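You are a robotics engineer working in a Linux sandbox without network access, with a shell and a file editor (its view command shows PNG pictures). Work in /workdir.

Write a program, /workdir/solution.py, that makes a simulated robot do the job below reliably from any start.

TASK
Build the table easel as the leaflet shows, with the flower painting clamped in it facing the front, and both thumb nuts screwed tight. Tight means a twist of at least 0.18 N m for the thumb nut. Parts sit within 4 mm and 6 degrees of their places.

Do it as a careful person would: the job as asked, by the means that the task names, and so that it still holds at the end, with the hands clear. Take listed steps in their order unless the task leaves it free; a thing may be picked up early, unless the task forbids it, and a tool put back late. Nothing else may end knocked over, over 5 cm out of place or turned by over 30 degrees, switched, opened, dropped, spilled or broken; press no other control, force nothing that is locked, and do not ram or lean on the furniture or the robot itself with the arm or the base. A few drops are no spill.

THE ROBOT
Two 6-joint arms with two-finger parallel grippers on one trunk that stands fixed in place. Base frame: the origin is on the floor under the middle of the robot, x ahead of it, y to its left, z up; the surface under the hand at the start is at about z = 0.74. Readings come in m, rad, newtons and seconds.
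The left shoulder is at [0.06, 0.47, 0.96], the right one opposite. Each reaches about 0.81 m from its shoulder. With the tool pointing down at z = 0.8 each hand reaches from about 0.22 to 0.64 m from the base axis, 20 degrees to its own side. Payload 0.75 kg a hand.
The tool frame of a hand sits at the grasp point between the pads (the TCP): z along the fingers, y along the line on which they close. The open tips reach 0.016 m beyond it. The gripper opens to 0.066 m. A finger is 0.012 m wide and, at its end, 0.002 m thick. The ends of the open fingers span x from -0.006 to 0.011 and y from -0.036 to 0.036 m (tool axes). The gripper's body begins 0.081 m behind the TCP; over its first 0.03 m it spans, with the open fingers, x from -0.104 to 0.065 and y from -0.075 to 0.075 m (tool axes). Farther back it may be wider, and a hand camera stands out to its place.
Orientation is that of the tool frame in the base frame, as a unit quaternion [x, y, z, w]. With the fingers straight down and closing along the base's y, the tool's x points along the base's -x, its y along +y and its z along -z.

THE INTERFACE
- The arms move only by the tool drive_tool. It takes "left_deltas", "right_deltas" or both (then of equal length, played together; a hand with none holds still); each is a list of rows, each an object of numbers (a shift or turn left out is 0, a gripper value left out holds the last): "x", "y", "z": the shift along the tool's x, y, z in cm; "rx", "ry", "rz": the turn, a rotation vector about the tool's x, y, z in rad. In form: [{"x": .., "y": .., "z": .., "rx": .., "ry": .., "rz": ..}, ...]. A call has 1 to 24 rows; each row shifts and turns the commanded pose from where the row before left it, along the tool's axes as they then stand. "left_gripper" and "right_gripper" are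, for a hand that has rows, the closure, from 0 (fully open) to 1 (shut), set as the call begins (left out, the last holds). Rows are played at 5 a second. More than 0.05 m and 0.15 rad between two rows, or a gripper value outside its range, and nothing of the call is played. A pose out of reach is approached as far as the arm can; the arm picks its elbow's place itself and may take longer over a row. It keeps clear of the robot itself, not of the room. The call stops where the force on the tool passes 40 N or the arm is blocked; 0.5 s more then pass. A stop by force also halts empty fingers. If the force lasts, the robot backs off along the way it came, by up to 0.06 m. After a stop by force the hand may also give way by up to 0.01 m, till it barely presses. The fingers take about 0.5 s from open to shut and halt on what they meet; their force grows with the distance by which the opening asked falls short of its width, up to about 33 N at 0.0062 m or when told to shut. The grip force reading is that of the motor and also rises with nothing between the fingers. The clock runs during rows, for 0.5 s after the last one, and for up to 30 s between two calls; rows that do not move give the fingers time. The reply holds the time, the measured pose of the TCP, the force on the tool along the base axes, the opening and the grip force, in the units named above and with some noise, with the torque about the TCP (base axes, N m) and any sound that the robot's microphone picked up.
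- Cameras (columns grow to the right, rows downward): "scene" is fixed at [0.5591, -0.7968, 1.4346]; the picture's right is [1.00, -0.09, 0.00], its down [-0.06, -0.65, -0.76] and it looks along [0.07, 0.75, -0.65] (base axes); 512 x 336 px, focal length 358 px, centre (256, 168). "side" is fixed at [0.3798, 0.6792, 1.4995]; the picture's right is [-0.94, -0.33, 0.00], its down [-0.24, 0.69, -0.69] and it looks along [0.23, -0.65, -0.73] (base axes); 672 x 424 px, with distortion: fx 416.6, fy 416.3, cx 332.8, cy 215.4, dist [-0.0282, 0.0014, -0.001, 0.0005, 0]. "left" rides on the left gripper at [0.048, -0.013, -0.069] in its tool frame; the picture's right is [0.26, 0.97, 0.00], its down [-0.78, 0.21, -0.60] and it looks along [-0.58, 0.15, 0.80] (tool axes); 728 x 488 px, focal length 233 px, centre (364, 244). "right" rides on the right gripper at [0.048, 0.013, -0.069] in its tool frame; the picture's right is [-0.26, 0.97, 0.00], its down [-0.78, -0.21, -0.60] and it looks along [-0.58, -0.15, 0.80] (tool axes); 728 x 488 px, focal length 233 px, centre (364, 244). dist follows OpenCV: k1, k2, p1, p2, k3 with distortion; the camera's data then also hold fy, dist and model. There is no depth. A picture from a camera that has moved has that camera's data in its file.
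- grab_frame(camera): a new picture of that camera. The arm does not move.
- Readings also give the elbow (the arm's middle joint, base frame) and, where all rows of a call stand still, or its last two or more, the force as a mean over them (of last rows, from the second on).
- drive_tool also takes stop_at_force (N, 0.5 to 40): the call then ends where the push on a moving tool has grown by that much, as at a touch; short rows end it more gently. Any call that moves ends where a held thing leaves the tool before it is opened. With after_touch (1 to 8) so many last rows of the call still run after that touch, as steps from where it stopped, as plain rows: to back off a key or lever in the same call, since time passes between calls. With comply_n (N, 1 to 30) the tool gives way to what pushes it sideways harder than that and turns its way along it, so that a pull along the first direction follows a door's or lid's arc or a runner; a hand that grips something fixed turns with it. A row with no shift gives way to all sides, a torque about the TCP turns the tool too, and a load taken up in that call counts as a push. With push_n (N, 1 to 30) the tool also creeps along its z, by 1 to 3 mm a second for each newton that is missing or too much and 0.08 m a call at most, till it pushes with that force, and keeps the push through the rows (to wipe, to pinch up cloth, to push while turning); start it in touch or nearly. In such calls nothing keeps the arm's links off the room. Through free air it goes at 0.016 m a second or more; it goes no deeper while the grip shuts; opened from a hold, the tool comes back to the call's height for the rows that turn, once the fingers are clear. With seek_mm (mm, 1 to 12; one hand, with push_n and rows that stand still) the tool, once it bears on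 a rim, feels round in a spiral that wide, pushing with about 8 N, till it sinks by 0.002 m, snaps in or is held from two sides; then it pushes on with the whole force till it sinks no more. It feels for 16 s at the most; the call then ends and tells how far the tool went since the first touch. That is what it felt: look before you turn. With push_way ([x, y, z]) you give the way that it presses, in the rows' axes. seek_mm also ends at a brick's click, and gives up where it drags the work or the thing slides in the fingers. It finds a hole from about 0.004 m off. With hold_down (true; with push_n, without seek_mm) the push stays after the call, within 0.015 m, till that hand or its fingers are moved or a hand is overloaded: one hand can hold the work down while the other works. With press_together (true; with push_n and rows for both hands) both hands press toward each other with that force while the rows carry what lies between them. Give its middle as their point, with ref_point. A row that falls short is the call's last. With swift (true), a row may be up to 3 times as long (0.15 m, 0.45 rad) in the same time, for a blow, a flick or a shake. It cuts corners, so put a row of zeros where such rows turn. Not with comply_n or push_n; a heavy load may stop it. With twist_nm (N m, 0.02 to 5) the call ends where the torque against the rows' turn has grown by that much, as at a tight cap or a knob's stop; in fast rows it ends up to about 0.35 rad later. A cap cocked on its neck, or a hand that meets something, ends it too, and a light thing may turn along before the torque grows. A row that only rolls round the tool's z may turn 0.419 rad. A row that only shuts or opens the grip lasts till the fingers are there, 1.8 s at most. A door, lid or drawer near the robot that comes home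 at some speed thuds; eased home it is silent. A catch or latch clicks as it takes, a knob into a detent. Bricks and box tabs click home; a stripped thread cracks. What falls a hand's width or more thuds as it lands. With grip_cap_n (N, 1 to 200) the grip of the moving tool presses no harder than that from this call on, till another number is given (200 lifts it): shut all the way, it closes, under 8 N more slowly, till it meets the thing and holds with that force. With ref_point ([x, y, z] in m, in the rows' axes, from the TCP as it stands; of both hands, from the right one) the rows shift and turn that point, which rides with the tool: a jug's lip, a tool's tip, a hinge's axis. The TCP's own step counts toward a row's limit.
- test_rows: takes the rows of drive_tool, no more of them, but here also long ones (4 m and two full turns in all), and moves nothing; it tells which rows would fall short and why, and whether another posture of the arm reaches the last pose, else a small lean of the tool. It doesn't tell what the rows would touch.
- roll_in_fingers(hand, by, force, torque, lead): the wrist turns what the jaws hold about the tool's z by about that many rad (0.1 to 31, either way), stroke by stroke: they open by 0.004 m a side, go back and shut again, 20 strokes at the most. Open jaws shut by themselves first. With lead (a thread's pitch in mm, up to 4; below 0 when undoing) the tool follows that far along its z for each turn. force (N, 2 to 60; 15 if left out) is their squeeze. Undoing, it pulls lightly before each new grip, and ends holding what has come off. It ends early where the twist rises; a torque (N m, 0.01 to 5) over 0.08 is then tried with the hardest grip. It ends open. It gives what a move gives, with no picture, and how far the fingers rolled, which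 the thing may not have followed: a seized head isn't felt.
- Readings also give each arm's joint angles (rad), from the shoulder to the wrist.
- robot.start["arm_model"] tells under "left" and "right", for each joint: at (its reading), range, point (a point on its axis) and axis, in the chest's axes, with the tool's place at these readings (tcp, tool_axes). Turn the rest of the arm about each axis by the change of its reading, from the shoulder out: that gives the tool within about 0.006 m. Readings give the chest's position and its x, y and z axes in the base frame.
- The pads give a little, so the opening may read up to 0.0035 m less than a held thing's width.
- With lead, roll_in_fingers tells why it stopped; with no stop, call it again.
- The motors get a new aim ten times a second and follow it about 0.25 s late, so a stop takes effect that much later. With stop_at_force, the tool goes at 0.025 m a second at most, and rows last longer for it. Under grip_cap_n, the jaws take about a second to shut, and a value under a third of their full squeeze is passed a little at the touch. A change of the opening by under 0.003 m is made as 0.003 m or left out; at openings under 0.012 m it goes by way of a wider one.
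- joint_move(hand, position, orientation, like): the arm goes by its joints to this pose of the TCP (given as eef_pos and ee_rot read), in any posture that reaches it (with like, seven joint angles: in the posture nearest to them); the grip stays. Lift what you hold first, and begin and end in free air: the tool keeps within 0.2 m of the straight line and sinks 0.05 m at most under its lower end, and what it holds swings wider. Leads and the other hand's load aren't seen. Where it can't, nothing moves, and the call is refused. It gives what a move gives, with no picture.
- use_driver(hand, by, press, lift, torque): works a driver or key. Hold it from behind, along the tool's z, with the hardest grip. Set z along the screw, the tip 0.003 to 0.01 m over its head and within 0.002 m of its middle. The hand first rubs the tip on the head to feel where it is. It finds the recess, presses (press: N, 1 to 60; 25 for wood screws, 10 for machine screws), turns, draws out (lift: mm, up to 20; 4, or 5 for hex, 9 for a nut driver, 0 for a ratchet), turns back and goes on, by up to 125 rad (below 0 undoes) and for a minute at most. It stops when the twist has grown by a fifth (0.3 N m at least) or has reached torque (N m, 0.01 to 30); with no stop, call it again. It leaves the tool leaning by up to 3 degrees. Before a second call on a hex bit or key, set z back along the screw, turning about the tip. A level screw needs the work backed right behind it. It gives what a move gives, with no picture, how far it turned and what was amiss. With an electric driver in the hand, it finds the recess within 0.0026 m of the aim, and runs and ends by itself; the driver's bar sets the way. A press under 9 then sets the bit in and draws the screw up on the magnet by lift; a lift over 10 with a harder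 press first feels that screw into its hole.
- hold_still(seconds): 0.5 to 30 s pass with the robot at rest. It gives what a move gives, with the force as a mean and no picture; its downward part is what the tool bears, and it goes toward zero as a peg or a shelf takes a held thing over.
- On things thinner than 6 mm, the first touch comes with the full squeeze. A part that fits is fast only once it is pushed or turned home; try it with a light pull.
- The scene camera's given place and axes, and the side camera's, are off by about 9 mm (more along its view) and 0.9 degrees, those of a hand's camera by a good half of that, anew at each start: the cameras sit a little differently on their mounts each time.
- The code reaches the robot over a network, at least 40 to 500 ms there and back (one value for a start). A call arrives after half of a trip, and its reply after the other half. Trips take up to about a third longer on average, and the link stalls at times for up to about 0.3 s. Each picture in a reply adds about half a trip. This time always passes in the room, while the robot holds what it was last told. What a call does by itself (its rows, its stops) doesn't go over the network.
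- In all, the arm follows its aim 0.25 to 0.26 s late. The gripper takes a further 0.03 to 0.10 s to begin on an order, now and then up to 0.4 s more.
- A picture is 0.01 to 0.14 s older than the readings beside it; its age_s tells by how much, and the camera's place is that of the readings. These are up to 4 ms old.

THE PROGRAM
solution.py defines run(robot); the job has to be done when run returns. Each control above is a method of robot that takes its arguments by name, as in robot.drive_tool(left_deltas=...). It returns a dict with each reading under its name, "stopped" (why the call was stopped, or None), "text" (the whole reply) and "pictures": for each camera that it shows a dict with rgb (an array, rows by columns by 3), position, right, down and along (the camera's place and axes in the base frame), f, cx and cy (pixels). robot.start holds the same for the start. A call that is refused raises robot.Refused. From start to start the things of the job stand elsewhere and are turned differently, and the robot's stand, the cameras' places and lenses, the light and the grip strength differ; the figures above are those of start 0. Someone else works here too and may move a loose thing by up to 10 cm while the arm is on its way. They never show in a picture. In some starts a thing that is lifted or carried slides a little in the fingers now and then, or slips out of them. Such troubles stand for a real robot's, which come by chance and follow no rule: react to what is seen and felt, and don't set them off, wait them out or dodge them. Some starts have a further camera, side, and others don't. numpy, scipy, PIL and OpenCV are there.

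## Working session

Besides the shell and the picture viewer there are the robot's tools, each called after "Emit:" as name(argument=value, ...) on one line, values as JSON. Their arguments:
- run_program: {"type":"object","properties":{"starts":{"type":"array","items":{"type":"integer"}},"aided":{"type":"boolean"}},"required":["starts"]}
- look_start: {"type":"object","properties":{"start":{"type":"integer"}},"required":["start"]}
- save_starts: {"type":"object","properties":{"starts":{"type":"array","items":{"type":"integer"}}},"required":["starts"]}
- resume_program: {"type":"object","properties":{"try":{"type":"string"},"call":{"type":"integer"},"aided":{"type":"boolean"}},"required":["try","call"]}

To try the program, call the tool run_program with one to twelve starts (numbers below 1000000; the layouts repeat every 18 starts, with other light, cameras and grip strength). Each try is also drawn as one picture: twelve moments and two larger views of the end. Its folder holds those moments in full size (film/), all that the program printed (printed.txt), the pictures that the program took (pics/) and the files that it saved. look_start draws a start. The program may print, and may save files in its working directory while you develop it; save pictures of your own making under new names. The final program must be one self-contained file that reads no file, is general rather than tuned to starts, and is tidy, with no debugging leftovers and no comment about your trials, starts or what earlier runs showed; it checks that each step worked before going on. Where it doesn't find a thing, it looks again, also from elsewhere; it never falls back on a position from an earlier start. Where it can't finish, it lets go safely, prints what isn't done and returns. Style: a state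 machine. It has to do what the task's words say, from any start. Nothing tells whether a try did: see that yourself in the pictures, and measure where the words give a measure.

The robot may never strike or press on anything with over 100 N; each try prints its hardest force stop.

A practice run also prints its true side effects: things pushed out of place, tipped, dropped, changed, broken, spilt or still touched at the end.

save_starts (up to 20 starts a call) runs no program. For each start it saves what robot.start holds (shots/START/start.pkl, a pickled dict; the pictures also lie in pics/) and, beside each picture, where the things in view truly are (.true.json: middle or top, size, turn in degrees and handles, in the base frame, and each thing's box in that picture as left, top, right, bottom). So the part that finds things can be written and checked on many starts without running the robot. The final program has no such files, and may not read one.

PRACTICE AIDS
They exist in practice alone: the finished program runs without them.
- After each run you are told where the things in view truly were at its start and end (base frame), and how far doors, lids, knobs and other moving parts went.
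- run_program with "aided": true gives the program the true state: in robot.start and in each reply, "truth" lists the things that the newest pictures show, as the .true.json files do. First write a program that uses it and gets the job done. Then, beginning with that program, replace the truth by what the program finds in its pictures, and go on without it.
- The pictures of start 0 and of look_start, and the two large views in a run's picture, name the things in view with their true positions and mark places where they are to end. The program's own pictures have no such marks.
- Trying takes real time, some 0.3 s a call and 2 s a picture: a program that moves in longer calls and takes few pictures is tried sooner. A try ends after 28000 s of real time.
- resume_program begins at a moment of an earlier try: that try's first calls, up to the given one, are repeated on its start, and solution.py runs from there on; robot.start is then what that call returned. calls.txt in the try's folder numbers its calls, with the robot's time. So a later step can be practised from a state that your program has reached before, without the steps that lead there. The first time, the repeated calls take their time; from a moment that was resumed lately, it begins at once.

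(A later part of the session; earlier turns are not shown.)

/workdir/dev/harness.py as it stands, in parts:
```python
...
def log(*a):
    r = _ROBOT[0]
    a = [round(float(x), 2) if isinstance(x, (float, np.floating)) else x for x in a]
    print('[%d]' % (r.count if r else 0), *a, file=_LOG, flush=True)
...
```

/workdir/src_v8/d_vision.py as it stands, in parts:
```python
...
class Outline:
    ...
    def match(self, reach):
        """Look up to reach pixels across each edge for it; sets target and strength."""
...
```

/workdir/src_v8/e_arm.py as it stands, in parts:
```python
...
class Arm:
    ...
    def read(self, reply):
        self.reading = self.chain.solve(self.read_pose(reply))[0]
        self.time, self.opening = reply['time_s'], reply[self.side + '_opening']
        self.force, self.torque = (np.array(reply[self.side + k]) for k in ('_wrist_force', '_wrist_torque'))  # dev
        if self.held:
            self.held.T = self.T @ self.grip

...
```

```bash
cd /workdir; grep -n -E "==|TROUBLE|^turn|^stroke|locate thumb" runs/065_start363/log.txt | awk '/grip_nut/{f=1} f' | cut -c1-170 | head -260
```

```text
514:[728] == grip_nut9 t=1557
516:[736] locate thumb nut 1 0.69 105 [-0.  -0.2  6.4 -0.3 -0.1  0.2]
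518:[739] locate thumb nut 1 0.73 106 [-0.7  0.   6.4 -0.1  0.1  0.3]
521:[747] locate thumb nut 1 0.84 102 [-1.5 -0.   6.  -0.8  0.7 -0.3]
526:[761] locate thumb nut 1 0.65 109 [-1.7  0.2  5.2 -0.5  0.8 -0.5]
531:[773] locate thumb nut 1 0.74 109 [-1.3  0.5  4.3 -0.4  1.3 -0.5]
536:[788] locate thumb nut 1 0.66 108 [-1.1  0.1  3.4 -0.9  1.2 -0.2]
541:[802] locate thumb nut 1 0.58 114 [-1.8 -0.1  2.3  0.3 -2.2 -0.3]
546:[816] locate thumb nut 1 0.74 109 [-2.4 -0.   1.8 -0.1 -0.4 -0.4]
551:[828] locate thumb nut 1 0.63 101 [-1.3 -0.2  0.9  0.3  0.2 -0.3]
556:[842] locate thumb nut 1 0.69 99 [-1.7 -0.3  0.4  0.1  0.5 -0.2]
559:[858] == choose9 t=1951
560:[858] == see_pin9 t=1951
563:[861] == press_pin9 t=1962
573:[881] == see_pin9 t=2015
576:[886] == choose9 t=2038
577:[886] == see_pin9 t=2038
580:[891] == choose9 t=2057
581:[891] == grip_nut9 t=2057
583:[895] locate thumb nut 1 0.82 71 [-0.7  0.   0.3  0.6  0.4 -0. ]
584:[897] locate thumb nut 1 0.73 79 [-0.7  0.2  0.1  1.2  0.3  0.1]
586:[903] locate thumb nut 1 0.71 86 [-0.7 -0.   0.1  0.7  0.6  0.4]
590:[920] locate thumb nut 1 0.71 84 [-0.9 -0.1  0.1  0.1  0.7  0.5]
595:[930] locate thumb nut 1 0.64 89 [-0.8 -0.2  0.2  0.5  0.7  0.6]
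599:[942] locate thumb nut 1 0.72 86 [-0.9 -0.1  0.2  0.5  0.7  0.7]
601:[949] locate thumb nut 1 0.76 86 [-1.   0.1  0.1 -0.1  1.2  0.7]
604:[954] locate thumb nut 1 0.66 91 [-0.9 -0.2  0.5 -0.5  0.7  0.5]
607:[960] locate thumb nut 1 0.68 90 [-0.7 -0.2  0.1  0.4  0.5  0.7]
608:[965] == choose9 t=2258
609:[965] == spot9 t=2258
629:[971] == choose9 t=2272
631:[971] == take9 t=2272
638:[982] == carry9 t=2298
642:[988] == align9 t=2320
645:[995] == enter9 t=2325
653:[1002] == insert9 t=2333
657:[1006] == release9 t=2340
658:[1008] == check9 t=2344
659:[1010] locate thumb nut -1 0.82 106 [-0.3 -0.7  6.3 -0.1 -0.4  0. ]
660:[1014] == choose10 t=2360
661:[1014] == see_pin10 t=2360
664:[1019] == choose10 t=2383
665:[1019] == see_pin10 t=2383
668:[1024] == choose10 t=2402
669:[1024] == grip_nut10 t=2402
671:[1032] locate thumb nut -1 0.73 103 [-0.2 -0.6  6.2  0.2 -0.9 -0. ]
672:[1035] locate thumb nut -1 0.75 108 [-0.3 -0.6  6.2 -0.1 -0.4 -0.2]
674:[1043] locate thumb nut -1 0.79 106 [-1.   0.   6.1 -0.2 -0.6  0.6]
678:[1057] locate thumb nut -1 0.67 108 [-0.  -0.3  5.5  0.4 -0.5  0.4]
682:[1066] locate thumb nut -1 0.79 109 [-0.1 -0.8  5.  -0.1 -0.   0.5]
686:[1080] locate thumb nut -1 0.71 105 [-0.4  0.1  4.7 -0.8  0.1  0.6]
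690:[1094] locate thumb nut -1 0.61 105 [ 0.  -0.6  4.2 -0.3  0.4  0.5]
694:[1110] locate thumb nut -1 0.71 104 [-0.2 -0.3  3.6 -0.2  0.5  0.4]
698:[1121] locate thumb nut -1 0.58 105 [-0.3 -0.1  3.2 -0.5  0.5  0.5]
702:[1135] locate thumb nut -1 0.64 102 [-0.2 -0.3  2.7 -1.   0.5  0.5]
706:[1152] locate thumb nut -1 0.64 106 [-0.  -0.6  2.1 -0.9  0.8  0.5]
710:[1169] locate thumb nut -1 0.64 104 [ 0.1 -0.   1.3  0.5 -2.1  0.3]
713:[1186] == choose10 t=2791
714:[1186] == see_pin10 t=2791
717:[1189] == press_pin10 t=2801
727:[1210] == see_pin10 t=2856
730:[1215] == choose10 t=2879
731:[1215] == see_pin10 t=2879
734:[1220] == choose10 t=2896
735:[1220] == grip_nut10 t=2896
737:[1224] locate thumb nut -1 0.66 65 [-0.9 -0.6  1.6  0.2 -0.3  0. ]
738:[1226] locate thumb nut -1 0.76 72 [-1.9 -1.1  1.7 -0.2  0.1 -0.2]
740:[1231] locate thumb nut -1 0.73 80 [-2.  -1.3  1.6 -0.4  0.2 -0.3]
744:[1244] locate thumb nut -1 0.8 82 [-1.5 -1.4  1.1 -0.4  0.7 -0.3]
748:[1257] locate thumb nut -1 0.86 77 [-1.7 -1.2  0.9 -0.5  0.5 -0.2]
751:[1263] locate thumb nut -1 0.74 86 [-0.7 -0.6  0.8 -0.1 -0.1 -0.1]
755:[1275] locate thumb nut -1 0.73 92 [-0.6 -0.7  0.6 -0.8  0.4 -0.2]
759:[1289] locate thumb nut -1 0.87 81 [-1.8 -1.2  0.9 -0.7  0.4  0.7]
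762:[1295] locate thumb nut -1 0.78 90 [-1.1 -0.9  1.1 -0.3  0.6 -0.3]
765:[1305] locate thumb nut -1 0.85 81 [-1.2 -1.1  0.8 -0.4  0.9 -0.6]
769:[1320] locate thumb nut -1 0.73 80 [-1.6 -1.   0.8 -0.7  0.2  0.4]
773:[1333] locate thumb nut -1 0.75 78 [-1.1 -1.   0.7 -0.6  0.4  0.7]
777:[1340] locate thumb nut -1 0.75 81 [-1.3 -0.9  0.7 -0.5  0.5  0.5]
779:[1349] == choose10 t=3274
780:[1349] == see_pin10 t=3274
783:[1352] == press_pin10 t=3284
793:[1373] == see_pin10 t=3339
796:[1378] == choose10 t=3361
797:[1378] == see_pin10 t=3361
800:[1383] == choose10 t=3381
801:[1383] == grip_nut10 t=3381
803:[1387] locate thumb nut -1 0.91 66 [-0.9 -1.   0.8  0.2 -0.2  0. ]
804:[1389] locate thumb nut -1 0.83 72 [-0.8 -1.2  0.6 -0.3  0.1  0. ]
806:[1397] locate thumb nut -1 0.84 79 [-1.4 -1.6  0.8 -0.7  0.4 -0.1]
810:[1409] locate thumb nut -1 0.78 89 [-0.5 -1.   1.   0.2  0.4 -0.1]
813:[1415] TROUBLE a stroke on the thumb nut failed: the fingers missed it
814:[1415] == recover10 t=3460
817:[1424] == choose10 t=3480
818:[1424] == grip_nut10 t=3480
820:[1428] locate thumb nut -1 0.89 60 [-0.6 -0.7  0.6  0.1 -0.6 -0.2]
821:[1430] locate thumb nut -1 0.83 72 [-0.6 -1.2  0.7 -0.6  0.3 -0.5]
823:[1437] locate thumb nut -1 0.84 80 [-1.3 -1.7  0.8 -0.7  0.4 -0.4]
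827:[1449] locate thumb nut -1 0.66 87 [-0.6 -1.   0.9 -0.3 -0.2 -0. ]
829:[1456] locate thumb nut -1 0.74 83 [-0.8 -1.3  0.7 -0.8  0.5  0.6]
833:[1473] locate thumb nut -1 0.83 79 [-1.7 -1.7  0.9 -0.6  0.5  0.5]
836:[1478] TROUBLE a stroke on the thumb nut failed: the fingers missed it
837:[1478] == recover10 t=3630
840:[1487] == choose10 t=3649
841:[1487] == grip_nut10 t=3649
843:[1491] locate thumb nut -1 0.87 64 [-0.5 -0.5  0.8  0.1 -0.4  0.3]
844:[1493] locate thumb nut -1 0.79 78 [-0.9 -0.9  1.  -0.7 -0.   0.3]
846:[1500] locate thumb nut -1 0.81 85 [-1.5 -1.2  1.2 -0.5  0.3  0.1]
848:[1504] TROUBLE the thumb nut does not come down; it is 1.0 mm high
849:[1504] == recover10 t=3698
852:[1513] == choose10 t=3718
853:[1513] == see_pin10 t=3718
856:[1517] == press_pin10 t=3735
867:[1540] == see_pin10 t=3792
870:[1547] == choose10 t=3821
871:[1547] == see_pin10 t=3821
874:[1552] == choose10 t=3841
875:[1552] == grip_nut10 t=3841
877:[1556] locate thumb nut -1 0.76 59 [-0.7 -0.8  0.7  0.  -0.1  0.1]
878:[1558] locate thumb nut -1 0.75 72 [-0.6 -1.1  0.7 -0.3  0.2  0.1]
881:[1563] locate thumb nut -1 0.76 88 [ 0.3  0.   0.4 -0.1 -1.3  0.4]
884:[1569] locate thumb nut -1 0.76 89 [ 0.1  0.2  0.5  0.5 -0.7  0.8]
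885:[1574] == choose10 t=3900
886:[1574] == inspect10 t=3900
893:[1580] locate thumb nut 1 0.88 85 [-0.   0.2 -0.2 -0.2 -0.3  0.3]
894:[1580] locate thumb nut -1 0.92 34 [-0.4  0.1 -0.1  0.2 -0.2 -0.1]
895:[1581] == choose10 t=3917
896:[1581] == see_pin10 t=3917
899:[1586] == choose10 t=3948
900:[1586] == see_pin10 t=3948
903:[1591] == choose10 t=3967
904:[1591] == finish10 t=3967
```

```bash
cd /workdir && sed -n '669,890p' runs/065_start363/log.txt | grep -E "turn|stroke|TROUBLE|==|easel|see|find" | cut -c1-150; ls runs/065_start363 | grep nut | tail -30
```

```text
[1024] == grip_nut10 t=2402
[1024] stroke right 9 52.55
[1041] turn 1 59.54 27.4 0.09 6.07 False 2440
[1046] turn 2 60.12 27.4 0.06 5.93 False 2450
[1051] turn 3 59.64 27.4 0.07 5.76 False 2462
[1055] turn 4 59.98 27.4 0.07 5.6 False 2473
[1060] turn 5 59.54 27.4 0.1 5.31 False 2483
[1062] turn 6 59.6 27.4 0.08 5.14 False 2491
[1064] turn 7 59.76 27.4 0.03 4.98 False 2499
[1069] turn 8 59.78 27.4 0.1 4.86 False 2510
[1074] turn 9 60.18 27.4 0.09 4.7 False 2522
[1078] turn 10 59.95 27.4 0.06 4.53 False 2532
[1085] turn 11 59.97 27.4 0.1 4.53 False 2546
[1090] turn 12 59.31 27.4 0.11 4.36 False 2558
[1092] turn 13 59.46 27.4 0.11 4.2 False 2565
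[1099] turn 14 60.56 27.4 0.05 3.99 False 2579
[1104] turn 15 59.77 27.4 0.07 3.83 False 2591
[1108] turn 16 59.76 27.4 0.06 3.66 False 2602
[1113] turn 17 59.68 27.4 0.04 3.47 False 2612
[1117] turn 18 60.42 27.4 0.05 3.3 False 2623
[1119] turn 19 59.82 27.6 0.07 3.14 False 2631
[1126] turn 20 59.63 27.6 0.1 3.06 False 2644
[1131] turn 21 59.78 27.4 0.06 2.89 False 2656
[1133] turn 22 59.68 27.4 0.04 2.73 False 2664
[1140] turn 23 60.25 27.4 0.07 2.53 False 2678
[1145] turn 24 60.25 27.4 0.09 2.37 False 2690
[1150] turn 25 60.36 27.4 0.02 2.2 False 2702
[1157] turn 26 60.51 27.4 0.06 1.94 False 2716
[1162] turn 27 59.91 27.4 0.09 1.78 False 2728
[1167] turn 28 59.59 27.4 0.05 1.61 False 2740
[1174] turn 29 60.48 27.4 0.1 1.13 False 2755
[1179] turn 30 59.55 27.4 0.11 0.97 False 2769
[1186] == choose10 t=2791
[1186] == see_pin10 t=2791
[1189] == press_pin10 t=2801
[1210] == see_pin10 t=2856
[1215] == choose10 t=2879
[1215] == see_pin10 t=2879
[1220] == choose10 t=2896
[1220] == grip_nut10 t=2896
[1220] stroke right 9 52.58
[1230] turn 1 59.8 27.4 0.08 1.57 False 2921
[1234] turn 2 60.01 27.4 0.08 1.46 False 2931
[1239] turn 3 59.83 27.4 0.07 1.29 False 2944
[1243] turn 4 60.11 27.4 0.12 1.12 False 2957
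[1248] turn 5 59.61 27.4 0.11 0.97 False 2969
[1252] turn 6 59.72 27.4 0.15 0.81 False 2982
[1256] turn 7 59.49 28.1 0.2 0.64 False 2996
[1262] turn 8 14.06 27.4 -0.31 0.86 True 3007
[1269] turn 9 59.53 28.1 0.2 0.67 False 3025
[1274] turn 10 60.11 24.9 0.14 0.5 False 3040
[1280] turn 11 60.22 28.1 0.08 0.45 False 3056
[1284] turn 12 59.67 28.1 0.25 0.28 False 3070
[1288] turn 13 59.66 28.1 0.24 0.11 False 3084
[1294] turn 14 18.23 27.4 -0.22 0.88 True 3095
[1300] turn 15 59.68 27.8 0.23 0.94 False 3112
[1304] turn 16 59.29 28.1 0.28 0.78 False 3126
[1311] turn 17 59.19 28.1 0.24 0.62 False 3142
[1315] turn 18 59.62 28.1 0.25 0.46 False 3156
[1319] turn 19 59.57 28.1 0.21 0.29 False 3170
[1325] turn 20 59.85 28.1 0.26 0.64 False 3187
[1330] turn 21 58.69 27.8 0.22 0.48 False 3202
[1332] turn 22 59.22 27.9 0.23 0.32 False 3214
[1335] turn 23 59.66 27.9 0.24 0.53 False 3226
[1337] turn 24 59.46 27.8 0.27 0.36 False 3236
[1339] turn 25 59.25 27.8 0.2 0.2 False 3247
[1345] turn 26 59.78 27.8 0.22 0.51 False 3263
[1349] == choose10 t=3274
[1349] == see_pin10 t=3274
[1352] == press_pin10 t=3284
[1373] == see_pin10 t=3339
[1378] == choose10 t=3361
[1378] == see_pin10 t=3361
[1383] == choose10 t=3381
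[1383] == grip_nut10 t=3381
[1383] stroke right 11 52.51
[1396] turn 1 74.49 27.9 0.21 0.42 False 3414
[1403] turn 2 74.79 24.8 0.04 0.63 False 3433
[1408] turn 3 8.3 27.6 -0.16 0.61 True 3442
[1415] turn 4 74.21 0.0 0.02 0.81 False 3461
[1415] TROUBLE a stroke on the thumb nut failed: the fingers missed it
[1415] == recover10 t=3460
[1423] easel [571.3   1.8 740.   -0.   -0.2  20.1] [-0.9 -2.7 -0.  -0.1 -0.1  1.6]
[1424] == choose10 t=3480
[1424] == grip_nut10 t=3480
[1424] stroke right 11 52.57
[1436] turn 1 74.4 27.9 0.2 0.53 False 3517
[1443] turn 2 74.39 27.8 0.24 0.58 False 3536
[1448] turn 3 10.78 27.8 -0.09 0.55 True 3546
[1455] turn 4 74.45 27.8 0.27 0.73 False 3564
[1462] turn 5 74.63 27.8 0.25 0.52 False 3582
[1468] turn 6 74.34 27.8 0.27 0.32 False 3599
[1472] turn 7 74.15 27.8 0.3 0.11 False 3614
[1478] turn 8 59.07 0.0 0.0 0.76 False 3630
[1478] TROUBLE a stroke on the thumb nut failed: the fingers missed it
[1478] == recover10 t=3630
[1486] easel [570.9   1.  740.1   0.   -0.4  19.9] [ 0.3 -1.5  0.4 -0.1 -0.3  0.6]
[1487] == choose10 t=3649
[1487] == grip_nut10 t=3649
[1487] stroke right 9 45.2
[1499] turn 1 59.77 27.4 0.21 0.79 False 3684
[1504] turn 2 59.61 27.4 0.11 1.03 False 3698
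[1504] TROUBLE the thumb nut does not come down; it is 1.0 mm high
[1504] == recover10 t=3698
[1512] easel [570.3   0.7 740.1  -0.   -0.2  19.9] [ 0.5 -1.   0.5 -0.1 -0.2  0.1]
[1513] == choose10 t=3718
[1513] == see_pin10 t=3718
[1517] == press_pin10 t=3735
[1540] == see_pin10 t=3792
[1547] == choose10 t=3821
[1547] == see_pin10 t=3821
[1552] == choose10 t=3841
[1552] == grip_nut10 t=3841
[1552] stroke right 11 52.57
[1562] turn 1 74.44 27.4 0.2 0.45 True 3870
[1568] turn 2 74.58 27.4 0.23 0.19 True 3887
[1574] == choose10 t=3900
[1574] == inspect10 t=3900
1428_nut.jpg
1430_nut.jpg
1437_nut.jpg
1449_nut.jpg
1456_nut.jpg
1473_nut.jpg
1491_nut.jpg
1493_nut.jpg
1500_nut.jpg
1556_nut.jpg
1558_nut.jpg
1563_nut.jpg
1569_nut.jpg
cp_0740_turn_nut9@15839_5383_689_10272_5243_-277_10162.pkl
cp_0777_turn_nut9@16920_5406_705_10254_5243_-269_10154.pkl
cp_0817_turn_nut9@18051_5395_682_10224_5243_-269_10152.pkl
cp_0898_turn_nut9@20746_5418_707_10195_3815_-3850_10401.pkl
cp_0936_turn_nut9@21972_5447_696_10214_3807_-3850_10412.pkl
cp_1036_turn_nut10@24279_4510_245_9860_5913_-495_10242.pkl
cp_1069_turn_nut10@25096_4520_247_9863_5924_-490_10219.pkl
cp_1111_turn_nut10@26043_4520_248_9862_5909_-485_10213.pkl
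cp_1145_turn_nut10@26899_4520_248_9862_5925_-472_10217.pkl
cp_1227_turn_nut10@29113_3756_3984_10448_5908_-490_10189.pkl
cp_1264_turn_nut10@30091_3753_3987_10451_5952_-501_10392.pkl
cp_1306_turn_nut10@31275_3753_3986_10450_5848_-545_10215.pkl
cp_1337_turn_nut10@32359_3753_3986_10450_5861_-546_10172.pkl
cp_1390_turn_nut10@33955_3746_3981_10442_5872_-540_10185.pkl
cp_1431_turn_nut10@35004_3745_3982_10446_5872_-562_10182.pkl
cp_1494_turn_nut10@36687_3745_3982_10446_5844_-534_10237.pkl
cp_1559_turn_nut10@38564_3745_3982_10446_5864_-563_10208.pkl
```

```bash
cd /workdir && for d in runs/065_start3*; do echo $d; grep -E "^\[[0-9]+\] turn " $d/log.txt | awk '{ if ($6>0.14 || $8=="True" || $5>27.7 || $5<26.5) printf "%s:%.0f/%s/%s/%s%s ", $3,$4,$5,$6,$7,($8=="True"?"!":"") } END {print ""}' | cut -c1-700; done; grep -n "def follow" -A62 src/e_arm.py
```

```text
runs/065_start354
18:120/27.7/0.2/0.13 19:19/27.7/-0.07/0.08! 20:9/27.4/-0.08/0.03! 16:57/27.4/-0.12/0.03! 17:1/27.4/-0.31/0.0! 
runs/065_start355
7:113/27.9/0.12/2.26 11:112/27.9/0.08/0.85 14:62/27.7/-0.05/0.03! 15:4/27.7/-0.11/0.29! 8:46/27.9/0.05/5.28 10:44/27.9/0.08/5.03 12:45/27.9/0.04/4.73 1:45/27.9/0.06/4.42 3:45/27.9/0.06/4.26 5:45/27.9/0.08/4.09 7:45/27.9/0.08/3.84 9:45/27.9/0.1/3.5 11:45/27.9/0.07/3.41 24:45/27.9/0.04/1.61 26:44/27.9/0.03/1.44 28:45/27.9/0.05/1.19 1:44/27.9/0.05/0.86 3:45/27.9/0.04/0.78 8:6/27.9/-0.38/0.49! 9:2/27.6/-0.24/0.86! 
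runs/065_start356
10:104/28.1/0.08/3.53 12:105/28.1/0.08/2.83 14:105/28.1/0.05/2.13 16:105/28.1/0.08/1.55 18:105/28.1/0.07/0.79 20:105/28.1/0.07/0.49 1:104/27.7/0.43/0.56 2:6/27.3/-0.07/0.81! 3:8/27.3/-0.06/0.56! 1:74/28.1/0.08/6.1 3:75/28.1/0.08/5.32 5:75/28.1/0.07/5.08 7:75/28.1/0.07/4.66 9:75/28.1/0.07/4.14 11:75/28.1/0.09/3.94 1:75/28.1/0.05/3.62 3:75/28.1/0.05/3.08 5:75/28.1/0.03/2.65 7:75/28.1/0.04/2.24 16:75/28.1/0.04/0.37 17:75/27.3/0.18/0.25 18:11/28.1/-0.18/0.21! 19:3/27.3/-0.37/0.31! 
runs/065_start357
3:90/27.2/0.16/0.0 4:15/27.2/-0.05/0.0! 5:14/27.2/-0.03/0.17! 2:105/27.9/0.08/5.71 4:105/27.9/0.12/5.13 6:105/27.9/0.07/4.56 8:105/27.9/0.09/3.99 10:105/27.9/0.06/3.41 12:105/27.9/0.1/2.81 14:105/27.9/0.09/2.17 2:105/27.9/0.07/1.83 4:105/27.9/0.06/1.25 6:105/27.9/0.08/0.59 7:104/27.9/0.24/0.3 8:2/27.5/-0.13/0.61! 9:2/27.5/-0.12/0.0! 
runs/065_start358
2:75/27.9/0.05/5.79 4:75/27.9/0.05/5.38 15:75/27.9/0.07/2.8 17:75/27.9/0.11/2.6 9:90/27.5/0.2/0.01 10:26/27.5/-0.05/0.0! 11:6/27.7/-0.06/0.17! 6:90/27.3/0.21/0.07 7:13/27.3/-0.27/0.04! 8:17/27.3/-0.23/0.12! 
runs/065_start359
1:121/27.9/0.09/6.14 2:120/27.9/0.09/5.8 3:120/27.9/0.09/5.46 4:120/27.9/0.06/5.13 5:120/27.9/0.06/4.93 6:120/27.9/0.08/4.59 7:120/27.9/0.09/4.26 8:119/27.9/0.06/3.84 9:120/27.9/0.09/3.51 10:120/27.9/0.08/3.17 11:120/27.9/0.06/2.83 1:120/27.9/0.06/2.32 7:68/27.4/-0.08/0.34! 8:11/27.2/-0.02/0.39! 2:75/27.9/0.06/5.8 4:75/27.9/0.06/5.38 6:75/27.9/0.08/5.08 8:75/27.9/0.06/4.56 1:75/27.9/0.08/4.1 3:75/27.9/0.05/3.62 5:75/27.9/0.11/3.28 7:74/27.9/0.08/2.87 20:75/27.7/0.19/0.05 21:14/27.4/-0.3/0.01! 22:17/27.2/-0.32/0.13! 
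runs/065_start360
1:104/28.1/0.06/5.91 3:105/28.1/0.07/5.38 5:105/28.1/0.08/4.73 7:105/28.1/0.09/4.14 9:105/28.1/0.09/3.53 2:106/28.1/0.09/3.14 4:105/27.9/0.11/2.55 6:105/27.9/0.09/1.64 8:105/27.9/0.09/1.19 10:105/27.9/0.04/0.6 12:105/27.7/0.32/0.07 13:7/27.5/-0.02/0.05! 14:8/27.5/-0.05/0.05! 1:60/28.1/0.09/6.07 2:60/28.1/0.05/5.55 3:60/28.1/0.09/5.38 4:60/28.1/0.07/5.21 5:60/28.1/0.1/5.59 6:61/28.1/0.08/5.42 7:60/28.1/0.05/5.26 8:60/28.1/0.07/5.19 9:60/28.1/0.08/5.02 10:60/27.9/0.11/4.85 11:60/27.9/0.06/4.73 6:59/27.3/0.25/0.66 7:2/27.5/-0.32/0.66! 8:8/27.7/-0.11/0.92! 
runs/065_start361
24:89/27.5/0.18/0.34 25:15/27.5/-0.08/0.29! 26:16/27.5/-0.01/0.19! 1:59/27.9/0.08/5.99 2:60/27.9/0.1/5.86 16:29/27.3/-0.23/0.21! 17:3/27.7/-0.12/0.32! 
runs/065_start362
18:120/27.4/0.25/0.45 19:13/27.4/-0.06/0.42! 20:8/27.2/-0.07/0.42! 2:45/27.8/0.06/6.09 4:45/27.8/0.1/5.84 6:45/27.8/0.04/5.75 8:45/27.8/0.07/5.54 10:45/27.8/0.06/5.29 15:45/27.8/-0.01/4.56 17:45/27.8/0.07/4.35 19:45/27.8/0.07/4.1 1:45/27.8/0.06/3.89 3:45/27.8/0.04/3.64 5:45/27.8/0.06/3.38 7:45/27.8/0.08/3.13 9:45/27.8/0.07/2.77 11:45/27.8/0.07/2.63 13:45/27.8/0.08/2.38 15:45/27.8/0.07/1.72 17:45/27.8/0.07/1.69 19:45/27.8/0.1/1.44 28:45/27.8/0.08/0.42 29:43/27.4/-0.32/0.33! 30:14/27.4/-0.27/0.19! 
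runs/065_start363
1:104/28.1/0.09/6.07 3:105/28.1/0.08/5.39 5:104/28.1/0.05/4.88 7:105/28.1/0.06/4.3 8:105/27.8/0.05/3.98 9:104/28.1/0.06/3.69 10:105/27.8/0.1/3.4 11:105/27.8/0.11/3.07 12:105/27.9/0.05/2.77 14:105/28.1/0.1/2.0 16:105/28.1/0.06/1.42 18:105/28.1/0.08/1.2 20:105/28.1/0.11/0.62 21:105/27.8/0.28/0.33 22:104/27.8/0.33/0.04 23:105/27.8/0.35/0.11 24:104/27.6/0.35/0.0 1:91/27.8/0.13/0.0 2:90/27.8/0.14/0.0 3:90/27.8/0.13/0.0 4:90/27.9/0.14/0.0 5:90/27.9/0.17/0.0 6:90/27.9/0.13/0.0 7:9/27.4/-0.03/0.0! 8:90/27.9/0.17/0.0 9:10/27.4/-0.05/0.0! 10:89/28.1/0.15/0.0 11:10/27.4/-0.1/0.05! 12:10/27.4/-0.05/0.5! 6:60/27.4/0.15/0.81 7:59/28.1/0.2/0.64 8:14/27.4/-0.31/0.86! 9:60/28.1/0.2/0.67 10:60/24.9/0.14/0.5 1
runs/065_start364
7:120/27.4/0.18/0.15 8:15/27.4/0.0/0.11! 9:11/27.3/-0.07/0.03! 3:75/27.8/0.08/5.54 5:75/27.9/0.07/4.9 7:75/27.9/0.06/4.49 9:75/28.1/0.11/4.15 11:75/27.9/0.12/3.8 13:75/27.9/0.02/3.38 15:75/27.9/0.13/2.89 17:74/27.9/0.11/2.51 19:75/27.9/0.06/2.09 21:75/27.9/0.07/1.63 23:75/27.9/0.06/1.05 5:90/27.2/0.22/0.43 6:14/27.3/-0.23/0.39! 7:14/27.3/-0.36/0.45! 
runs/065_start365
1:120/28.0/0.06/6.08 2:120/28.0/0.1/5.65 19:27/27.3/-0.06/0.12! 1:4/27.3/-0.13/0.65! 2:8/27.3/-0.05/0.73! 1:74/28.0/0.06/3.71 18:63/27.6/-0.18/0.07! 19:2/27.3/-0.39/0.0! 
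171:    def follow(self, path, free=True, ease=True, wait=0, **options):
172-        """After some rows' wait, go through joint angles, a row each, and end with the aim eased back into the play."""
173-        path = np.vstack([self.q, path]) - self.offset
174-        steps = np.diff(path, axis=0)
175-        ways = np.where(np.abs(steps) > 1e-5, np.sign(steps), 0)
176-        self.lead.age(np.abs(steps).sum(0).max())
177-        aims = [self.lead.aim(q, way) for q, way in zip(path[1:], ways)]
178-        aims += aims[-1:] * min(len(aims), 2) + [self.lead.aim(path[-1], ways[-1] / 2)] * ease
179-        if not self.send([self.aim] * wait + aims, **options):
180-            return False
181-        short, last = path[-1] - self.reading, steps[-2:].sum(0)
182-        steady = (ways[-1] != 0) & ((last * ways[-1] > 0.3 * DEG) | (len(steps) == 1))
183-        stuck = (short * ways[-1] > 0.7 * np.abs(last)) * ways[-1] * 0.1 * DEG
184-        self.lesson = path[-1], ways[-1], np.clip(short + stuck, -1.5 * DEG, 1.5 * DEG), steady
185-        if free:
186-            self.lead.learn(*self.lesson)
187-        return True
188-
189-    def straight(self, A, B, step=10 * MM, pivot=None):
190-        """Joint angles along the straight way from pose A to pose B, or None where some are out of reach."""
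191-        frame = pose(A[:3, 3] if pivot is None else pivot)
192-        d = gap(B @ inv(A) @ frame, frame)
193-        count = int(max(norm(d[:3]) / step, norm(d[3:]) * 0.15 / step)) + 1
194-        path, margin = self.chain.solve(np.array([nudged(frame, d * k / count) @ inv(frame) @ A
195-                                                  for k in range(count + 1)]))
196-        fair = margin[1:].min() > min(margin[0], 0) - 0.06 and np.abs(np.diff(path, axis=0)).max() < 1.0
197-        return path[1:] if fair else None
198-
199-    def slide(self, goal, step=10 * MM, free=True, pivot=None, **options):
200-        path = self.straight(self.T, goal, step, pivot)
201-        if path is None:
202-            raise Trouble(f'the {self.side} arm cannot reach along a straight way')
203-        return self.follow(path, free, **options)
204-
205-    def settle(self, goal, within=(1.0, 1.0), frame=None, tries=6, free=True):
206-        """Bring the tool to goal, judged at a frame that rides on it, moving only the joints that help."""
207-        frame = goal if frame is None else frame
208-        weigh = np.kron(np.eye(2), frame[:3, :3].T) / (np.repeat(within, 6 // len(within)) * UNITS)[:, None]
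209-        for left in range(tries, -1, -1):
210-            now = self.T @ inv(goal) @ frame
211-            error = weigh @ gap(frame, now)
212-            if norm(error) < 1 or not left:
213-                return norm(error) < 1
214-            J, best = weigh @ self.chain.jacobian(self.q, now[:3, 3]), (np.inf, None)
215-            for joints in SUBSETS:
216-                A, step = J[:, joints], np.zeros(6)
217-                step[joints] = np.linalg.solve(A.T @ A + np.eye(len(joints)) * 30, A.T @ error)
218-                cost = norm(error - J @ step) ** 2 + 0.5 * np.sum((A * JERK[joints]) ** 2)
219-                if cost < best[0] and np.abs(step[joints]).min() > 0.03 * DEG:
220-                    best = cost, step
221-            if best[1] is None or not self.follow([self.q + best[1]], free):
222-                return False
223-
224-    def bearing(self, q, force):
225-        """Joint angles q with the lead that the waist, much the softest joint, needs to bear its share of a force."""
226-        torque = self.chain.jacobian(q, self.chain.tool(q)[:3, 3])[:3, 0] @ force
227-        return q + np.eye(6)[0] * torque / WAIST_STIFFNESS
228-
229-    def set_jaws(self, opening, rows=3, **options):
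230-        self.asked = opening
231-        return self.send([self.aim] * rows, **options)
232-
233-    # ---- keeping clear
```

```bash
cd /workdir && cat runs/065_start363/printed.txt | tail; ls runs/065_start363 | grep -v -E "jpg|pkl"; sed -n '1255,1300p' runs/065_start363/calls.txt | cut -c1-220; grep -n "def sweep" -A22 src/i_plan.py
```

```text
turn_nut: a stroke on the thumb nut failed: the fingers missed it
turn_nut: a stroke on the thumb nut failed: the fingers missed it
turn_nut: the thumb nut does not come down; it is 1.0 mm high
The easel is built and both thumb nuts are tight.
calls.txt
film
film.png
log.txt
pics
printed.txt
solution.py
1255 2992.2 s drive_tool
1256 2996.4 s drive_tool
1257 2996.7 s grab_frame
1258 2998.5 s drive_tool
1259 2999.9 s drive_tool
1260 3001.3 s drive_tool
1261 3004.7 s drive_tool
1262 3007.1 s drive_tool
1263 3007.3 s grab_frame
1264 3009.1 s hold_still
1265 3010.4 s drive_tool
1266 3011.8 s drive_tool
1267 3013.2 s drive_tool
1268 3019.9 s drive_tool
1269 3024.6 s drive_tool
1270 3025.9 s drive_tool
1271 3027.3 s drive_tool
1272 3028.7 s drive_tool
1273 3035.8 s drive_tool
1274 3039.8 s drive_tool
1275 3040.1 s grab_frame
1276 3042.3 s drive_tool
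1277 3043.7 s drive_tool
1278 3045.0 s drive_tool
1279 3052.2 s drive_tool
1280 3056.2 s drive_tool
1281 3057.6 s drive_tool
1282 3058.9 s drive_tool
1283 3065.7 s drive_tool
1284 3069.9 s drive_tool
1285 3071.3 s drive_tool
1286 3072.7 s drive_tool
1287 3079.8 s drive_tool
1288 3084.0 s drive_tool
1289 3084.3 s grab_frame
1290 3086.1 s drive_tool
1291 3087.5 s drive_tool
1292 3088.9 s drive_tool
1293 3092.4 s drive_tool
1294 3095.2 s drive_tool
1295 3095.5 s grab_frame
1296 3097.3 s drive_tool
1297 3098.6 s drive_tool
1298 3100.0 s drive_tool
1299 3107.2 s drive_tool
1300 3111.8 s drive_tool
156:def sweep(arm, nut, hold):
157-    """The longest stroke with which a hand can turn a nut clockwise: tool poses in the nut's frame."""
158-    middle = heading(nut.T[:3, 3] - arm.chain.shoulder) - heading((nut.T @ hold)[:3, 2])
159-    stroke = np.array([turn(Z, middle - a) @ hold for a in np.arange(-16, 17) * NOTCH])
160-    tools = nut.T @ stroke
161-    Q = arm.chain.solve(tools)[0]
162-    good = awkwardness(arm, np.stack([tools[:-1], tools[1:]], axis=1)) < 2
163-    good &= np.abs(np.diff(Q, axis=0)).max(1) < 0.4
164-    if good.any():
165-        good[good] = arm.clearance(Q[1:][good], 42 * MM, [nut], False, False, 9 * MM) > 2.5 * MM
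166-    first, last = max(np.flatnonzero(np.diff(np.r_[0, good, 0])).reshape(-1, 2), key=np.ptp, default=(0, 0))
167-    return stroke[first:last + 1]
168-
169-
170-def pokes():
171-    """Poses of a shut hand whose foremost corner bears on a pin's head, in the upright's frame, and their costs."""
172-    tip, poses, costs = np.array([(x, y, 16) for x in (-1.2, 8.5) for y in (-1.8, 1.8)]) * MM, [], []
173-    for yaw, pitch, roll in np.mgrid[-27:28:9, 2:19:4, -90:91:15].reshape(3, -1).T * DEG:
174-        R = about(2, yaw) @ about(1, pitch) @ about(0, roll) @ np.column_stack([-Z, Y, X])
175-        ends = tip @ R.T
176-        foremost = ends[ends[:, 0] > ends[:, 0].max() - 0.3 * MM].mean(0)
177-        for low in (0, 1.2, 2.4):
178-            poses.append(pose(HEAD - Z * low * MM - foremost, R))
```

```bash
cd /workdir && python - <<'E'
import glob,re,numpy as np
rows=[]
for d in sorted(glob.glob('runs/0[4-6]*_start*')):
    try: L=open(d+'/log.txt').read().split('\n')
    except: continue
    g=[float(l.split()[3]) for l in L if re.match(r'\[\d+\] shut ',l)]
    T=[l.split() for l in L if re.match(r'\[\d+\] turn \d',l) and len(l.split())==9]
    if not T or not g: continue
    # stops not followed by a stop
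    lone=[(float(a[6]),float(a[3]),float(b[5])) for a,b,c in zip(T,T[1:],[None]+T) if a[7]=='True' and b[7]=='False' and (c is None or c[7]=='False')]
    hi=sum(float(t[5])>0.19 and t[7]=='False' for t in T)
    rows.append((np.median(g),d[5:],len(T),round(sum(float(t[3]) for t in T)/360,1),hi,lone))
rows.sort()
for r in rows:
    if r[0]<27.5 or r[5] or r[4]>2: print(*r)
print(len(rows), np.percentile([r[0] for r in rows],[0,5,25,50,75,100]))
E
```

```text
19.75 047_start12 51 12.2 0 []
20.7 056_start201 62 12.3 0 []
20.8 059_start325 61 12.2 1 []
20.9 059_start310 60 14.6 1 [(0.0, 31.62, 0.12), (0.03, 37.27, 0.14)]
20.9 060_start335 46 12.3 1 []
21.0 045_start14 58 12.4 1 []
21.0 058_start315 76 12.7 2 [(0.31, 18.79, 0.25)]
21.0 060_start330 62 12.6 2 [(0.18, 16.68, 0.21)]
21.1 065_start363 108 21.0 28 [(0.0, 9.09, 0.17), (0.0, 9.68, 0.15), (0.86, 14.06, 0.2), (0.88, 18.23, 0.23), (0.61, 8.3, 0.02), (0.55, 10.78, 0.27)]
21.2 056_start117 86 13.9 7 [(0.01, 16.23, 0.23)]
21.2 061_start346 53 12.5 1 [(0.07, 33.72, 0.25)]
21.9 056_start221 53 12.8 1 [(0.32, 37.54, 0.24)]
21.9 061_start345 61 12.2 1 []
22.0 065_start360 62 12.3 2 []
22.9 058_start318 59 12.7 1 [(0.0, 13.49, 0.11)]
22.9 059_start320 54 12.3 1 []
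23.0 050_start106 60 13.6 4 [(0.22, 22.91, 0.03)]
23.0 056_start116 46 12.2 0 []
23.1 045_start15 50 12.6 2 []
23.9 048_start43 47 12.4 0 []
24.2 065_start361 64 12.2 0 []
24.9 057_start303 49 12.3 1 []
24.95 058_start311 58 12.2 1 []
24.95 061_start353 46 12.2 0 []
25.0 059_start328 50 12.4 0 []
25.05 050_start110 71 12.4 0 []
25.1 057_start307 54 12.4 0 []
25.1 060_start338 61 12.3 1 []
25.85 044_start11 22 6.1 0 []
25.95 058_start309 62 12.4 2 []
26.0 048_start52 57 12.2 1 [(0.0, 6.86, 0.06)]
26.3 060_start341 51 12.2 0 []
26.7 061_start344 67 12.2 1 []
26.9 045_start16 56 12.2 1 []
26.9 061_start350 43 12.4 0 []
26.95 061_start349 46 12.3 0 []
27.0 057_start305 51 12.2 0 []
27.0 058_start312 72 12.3 2 []
27.2 060_start331 46 12.2 0 []
29.0 048_start49 129 12.7 3 [(0.48, 21.74, 0.16), (0.24, 2.35, 0.23)]
29.0 058_start314 47 12.3 1 [(0.92, 16.65, 0.06)]
106 [19.75  21.    25.1   29.875 32.9   33.25 ]
```

```bash
cd /workdir && for d in 050_start106 048_start52 058_start314 059_start310 056_start117 058_start318 048_start49; do echo $d; grep -E "^\[[0-9]+\] (turn |stroke)" runs/$d/log.txt | awk '{ if ($2=="stroke") printf "\n  [%s %s %s] ", $3,$4,$5; else if ($7<1.3) printf "%.0f/%s/%s/%s%s ", $4,$5,$6,$7,($8=="True"?"!":"") } END {print ""}' | cut -c1-700; done
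```

```text
050_start106

  [left 13 52.58] 90/27.4/0.07/1.11 90/27.6/0.07/1.08 90/27.6/0.12/0.83 
  [left 13 52.88] 90/27.6/0.08/0.9 89/27.6/0.1/0.51 90/27.6/0.09/0.26 18/27.6/-0.05/0.21! 18/27.6/-0.03/0.16! 
  [right 13 52.3] 90/27.6/0.1/1.06 90/27.4/0.1/0.81 90/27.6/0.08/0.54 90/27.6/0.2/0.29 16/27.6/-0.14/0.24! 
  [right 13 52.34] 18/27.6/-0.17/0.55! 91/28.0/0.24/0.53 89/28.0/0.28/0.29 23/27.6/-0.08/0.22! 
  [right 13 52.58] 91/24.8/0.13/0.22 90/28.0/0.28/0.41 25/27.6/-0.06/0.34! 26/27.6/-0.05/0.47! 
048_start52

  [left 11 52.58] 75/27.8/0.08/1.19 75/27.8/0.04/0.98 75/27.8/0.07/0.77 
  [left 12 53.09] 82/27.8/0.09/1.04 82/28.1/0.11/1.19 82/27.8/0.08/0.96 66/27.4/-0.07/0.78! 3/27.4/-0.07/0.49! 
  [right 13 52.53] 
  [right 13 52.47] 90/27.4/0.06/1.19 90/27.4/0.09/0.94 90/27.4/0.07/0.69 90/27.4/0.11/0.52 89/27.4/0.06/0.28 90/27.4/0.04/0.03 90/27.4/0.09/0.0 7/27.4/-0.1/0.0! 90/27.4/0.06/0.93 90/27.4/0.06/0.6 90/27.4/0.1/0.35 90/27.4/0.21/0.1 17/27.4/-0.35/0.28! 20/27.4/-0.39/0.34! 
058_start314

  [left 17 45.25] 119/27.3/0.11/1.0 120/27.3/0.06/0.75 120/27.3/0.17/0.42 25/27.3/-0.07/0.35! 25/27.3/-0.03/0.4! 
  [right 13 52.57] 90/27.3/0.1/1.25 90/27.3/0.07/1.0 90/27.3/0.12/0.75 
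  [right 13 45.12] 17/27.3/-0.03/0.92! 91/28.1/0.06/0.93 90/27.8/0.22/0.68 13/27.3/-0.33/0.64! 19/27.3/-0.13/0.47! 
059_start310

  [left 17 45.09] 120/27.4/0.11/1.01 120/27.4/0.08/0.68 120/27.4/0.03/0.23 120/27.4/0.11/0.0 32/27.4/-0.04/0.0! 120/27.7/0.12/0.0 120/27.7/0.1/0.0 120/27.7/0.12/0.0 37/27.7/-0.09/0.03! 
  [left 17 45.35] 120/27.7/0.14/0.32 120/28.0/0.14/0.44 9/27.4/-0.09/0.42! 72/27.7/-0.05/0.3! 
  [right 11 52.54] 
  [right 11 52.82] 75/28.0/0.06/1.17 75/27.7/0.06/0.79 75/27.7/0.11/0.58 75/28.0/0.1/0.37 75/27.7/0.09/0.34 75/28.0/0.08/0.13 75/27.4/0.06/0.0 75/28.0/0.08/0.02 75/27.4/0.12/0.0 75/27.4/0.22/0.0 75/27.4/0.14/0.0 13/27.4/-0.28/0.0! 12/27.7/-0.28/0.3! 
056_start117

  [left 15 45.01] 105/27.5/0.08/1.2 105/28.1/0.08/0.91 105/27.5/0.06/0.62 105/28.1/0.14/0.38 105/27.8/0.16/0.09 24/27.5/-0.12/0.02! 25/27.8/-0.06/0.17! 
  [right 7 52.54] 
  [right 7 52.78] 45/28.1/0.08/1.28 45/27.5/0.07/1.15 45/28.1/0.07/0.99 45/27.8/0.05/0.87 45/28.1/0.07/0.74 45/27.8/0.1/0.69 45/28.1/0.07/0.56 45/27.8/0.04/0.44 45/27.8/0.03/0.7 45/27.8/0.1/0.57 45/27.8/0.09/0.45 45/27.8/0.06/0.26 45/27.5/0.12/0.14 44/27.3/0.22/0.01 16/27.5/-0.24/0.01! 45/27.5/0.23/0.04 45/27.3/0.21/0.0 
  [right 7 52.49] 45/27.5/0.29/0.41 45/27.5/0.18/0.08 45/27.3/0.25/0.0 45/26.7/0.23/0.0 45/27.3/0.18/0.34 45/27.5/0.09/0.21 45/26.7/0.2/0.09 45/27.8/0.13/0.05 45/27.5/0.1/0.0 25/27.8/-0.07/0.0! 22/27.5/-0.05/0.67! 
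058_start318

  [left 17 44.96] 120/27.5/0.08/1.16 120/27.5/0.08/0.83 120/27.5/0.06/0.49 120/27.5/0.11/0.28 120/27.5/0.22/0.0 13/27.5/-0.03/0.0! 120/27.5/0.11/0.0 20/27.7/-0.04/0.0! 48/27.7/-0.09/0.0! 
  [right 9 52.49] 
  [left 10 45.36] 68/27.4/0.12/1.16 67/27.8/0.02/0.98 67/28.1/0.1/0.79 67/27.8/0.05/0.53 67/27.4/0.06/0.34 67/27.5/0.03/0.15 67/27.8/0.08/0.07 67/27.4/0.19/0.0 19/27.4/-0.09/0.0! 21/27.6/-0.08/0.0! 
048_start49

  [left 17 45.37] 120/27.8/0.11/1.09 
  [left 17 45.29] 120/27.8/0.09/1.14 120/27.6/0.07/0.77 120/27.6/0.09/0.44 33/27.3/-0.06/0.35! 6/27.3/-0.06/0.96! 
  [right 4 60.33] 
  [right 4 60.4] 
  [right 4 60.41] 23/27.3/0.06/1.28 23/27.6/0.08/1.22 22/27.6/0.07/1.18 22/27.8/0.03/1.11 22/27.8/0.04/1.05 22/27.3/0.11/0.94 23/27.6/0.05/0.88 22/28.1/0.03/0.82 22/27.8/0.03/0.92 22/27.3/0.06/0.85 22/27.8/0.06/0.79 22/28.1/0.05/0.93 22/27.6/0.07/0.87 22/27.6/0.06/0.81 22/28.1/0.09/0.77 23/27.8/0.01/0.71 22/27.3/0.03/0.65 22/27.8/0.07/0.6 22/28.1/0.08/0.54 22/27.3/-0.25/0.48! 23/27.3/0.16/0.37 22/27.3/0.19/0.31 23/27.3/0.22/0.25 22/27.3/0.2/0.24 2/27.8/-0.2/0.24! 23/27.3/0.23/0.04 23/27.3/0.16/0.2 2/27.8/-0.15/0.19! 2/27.8/-0.16/0.27! 
```

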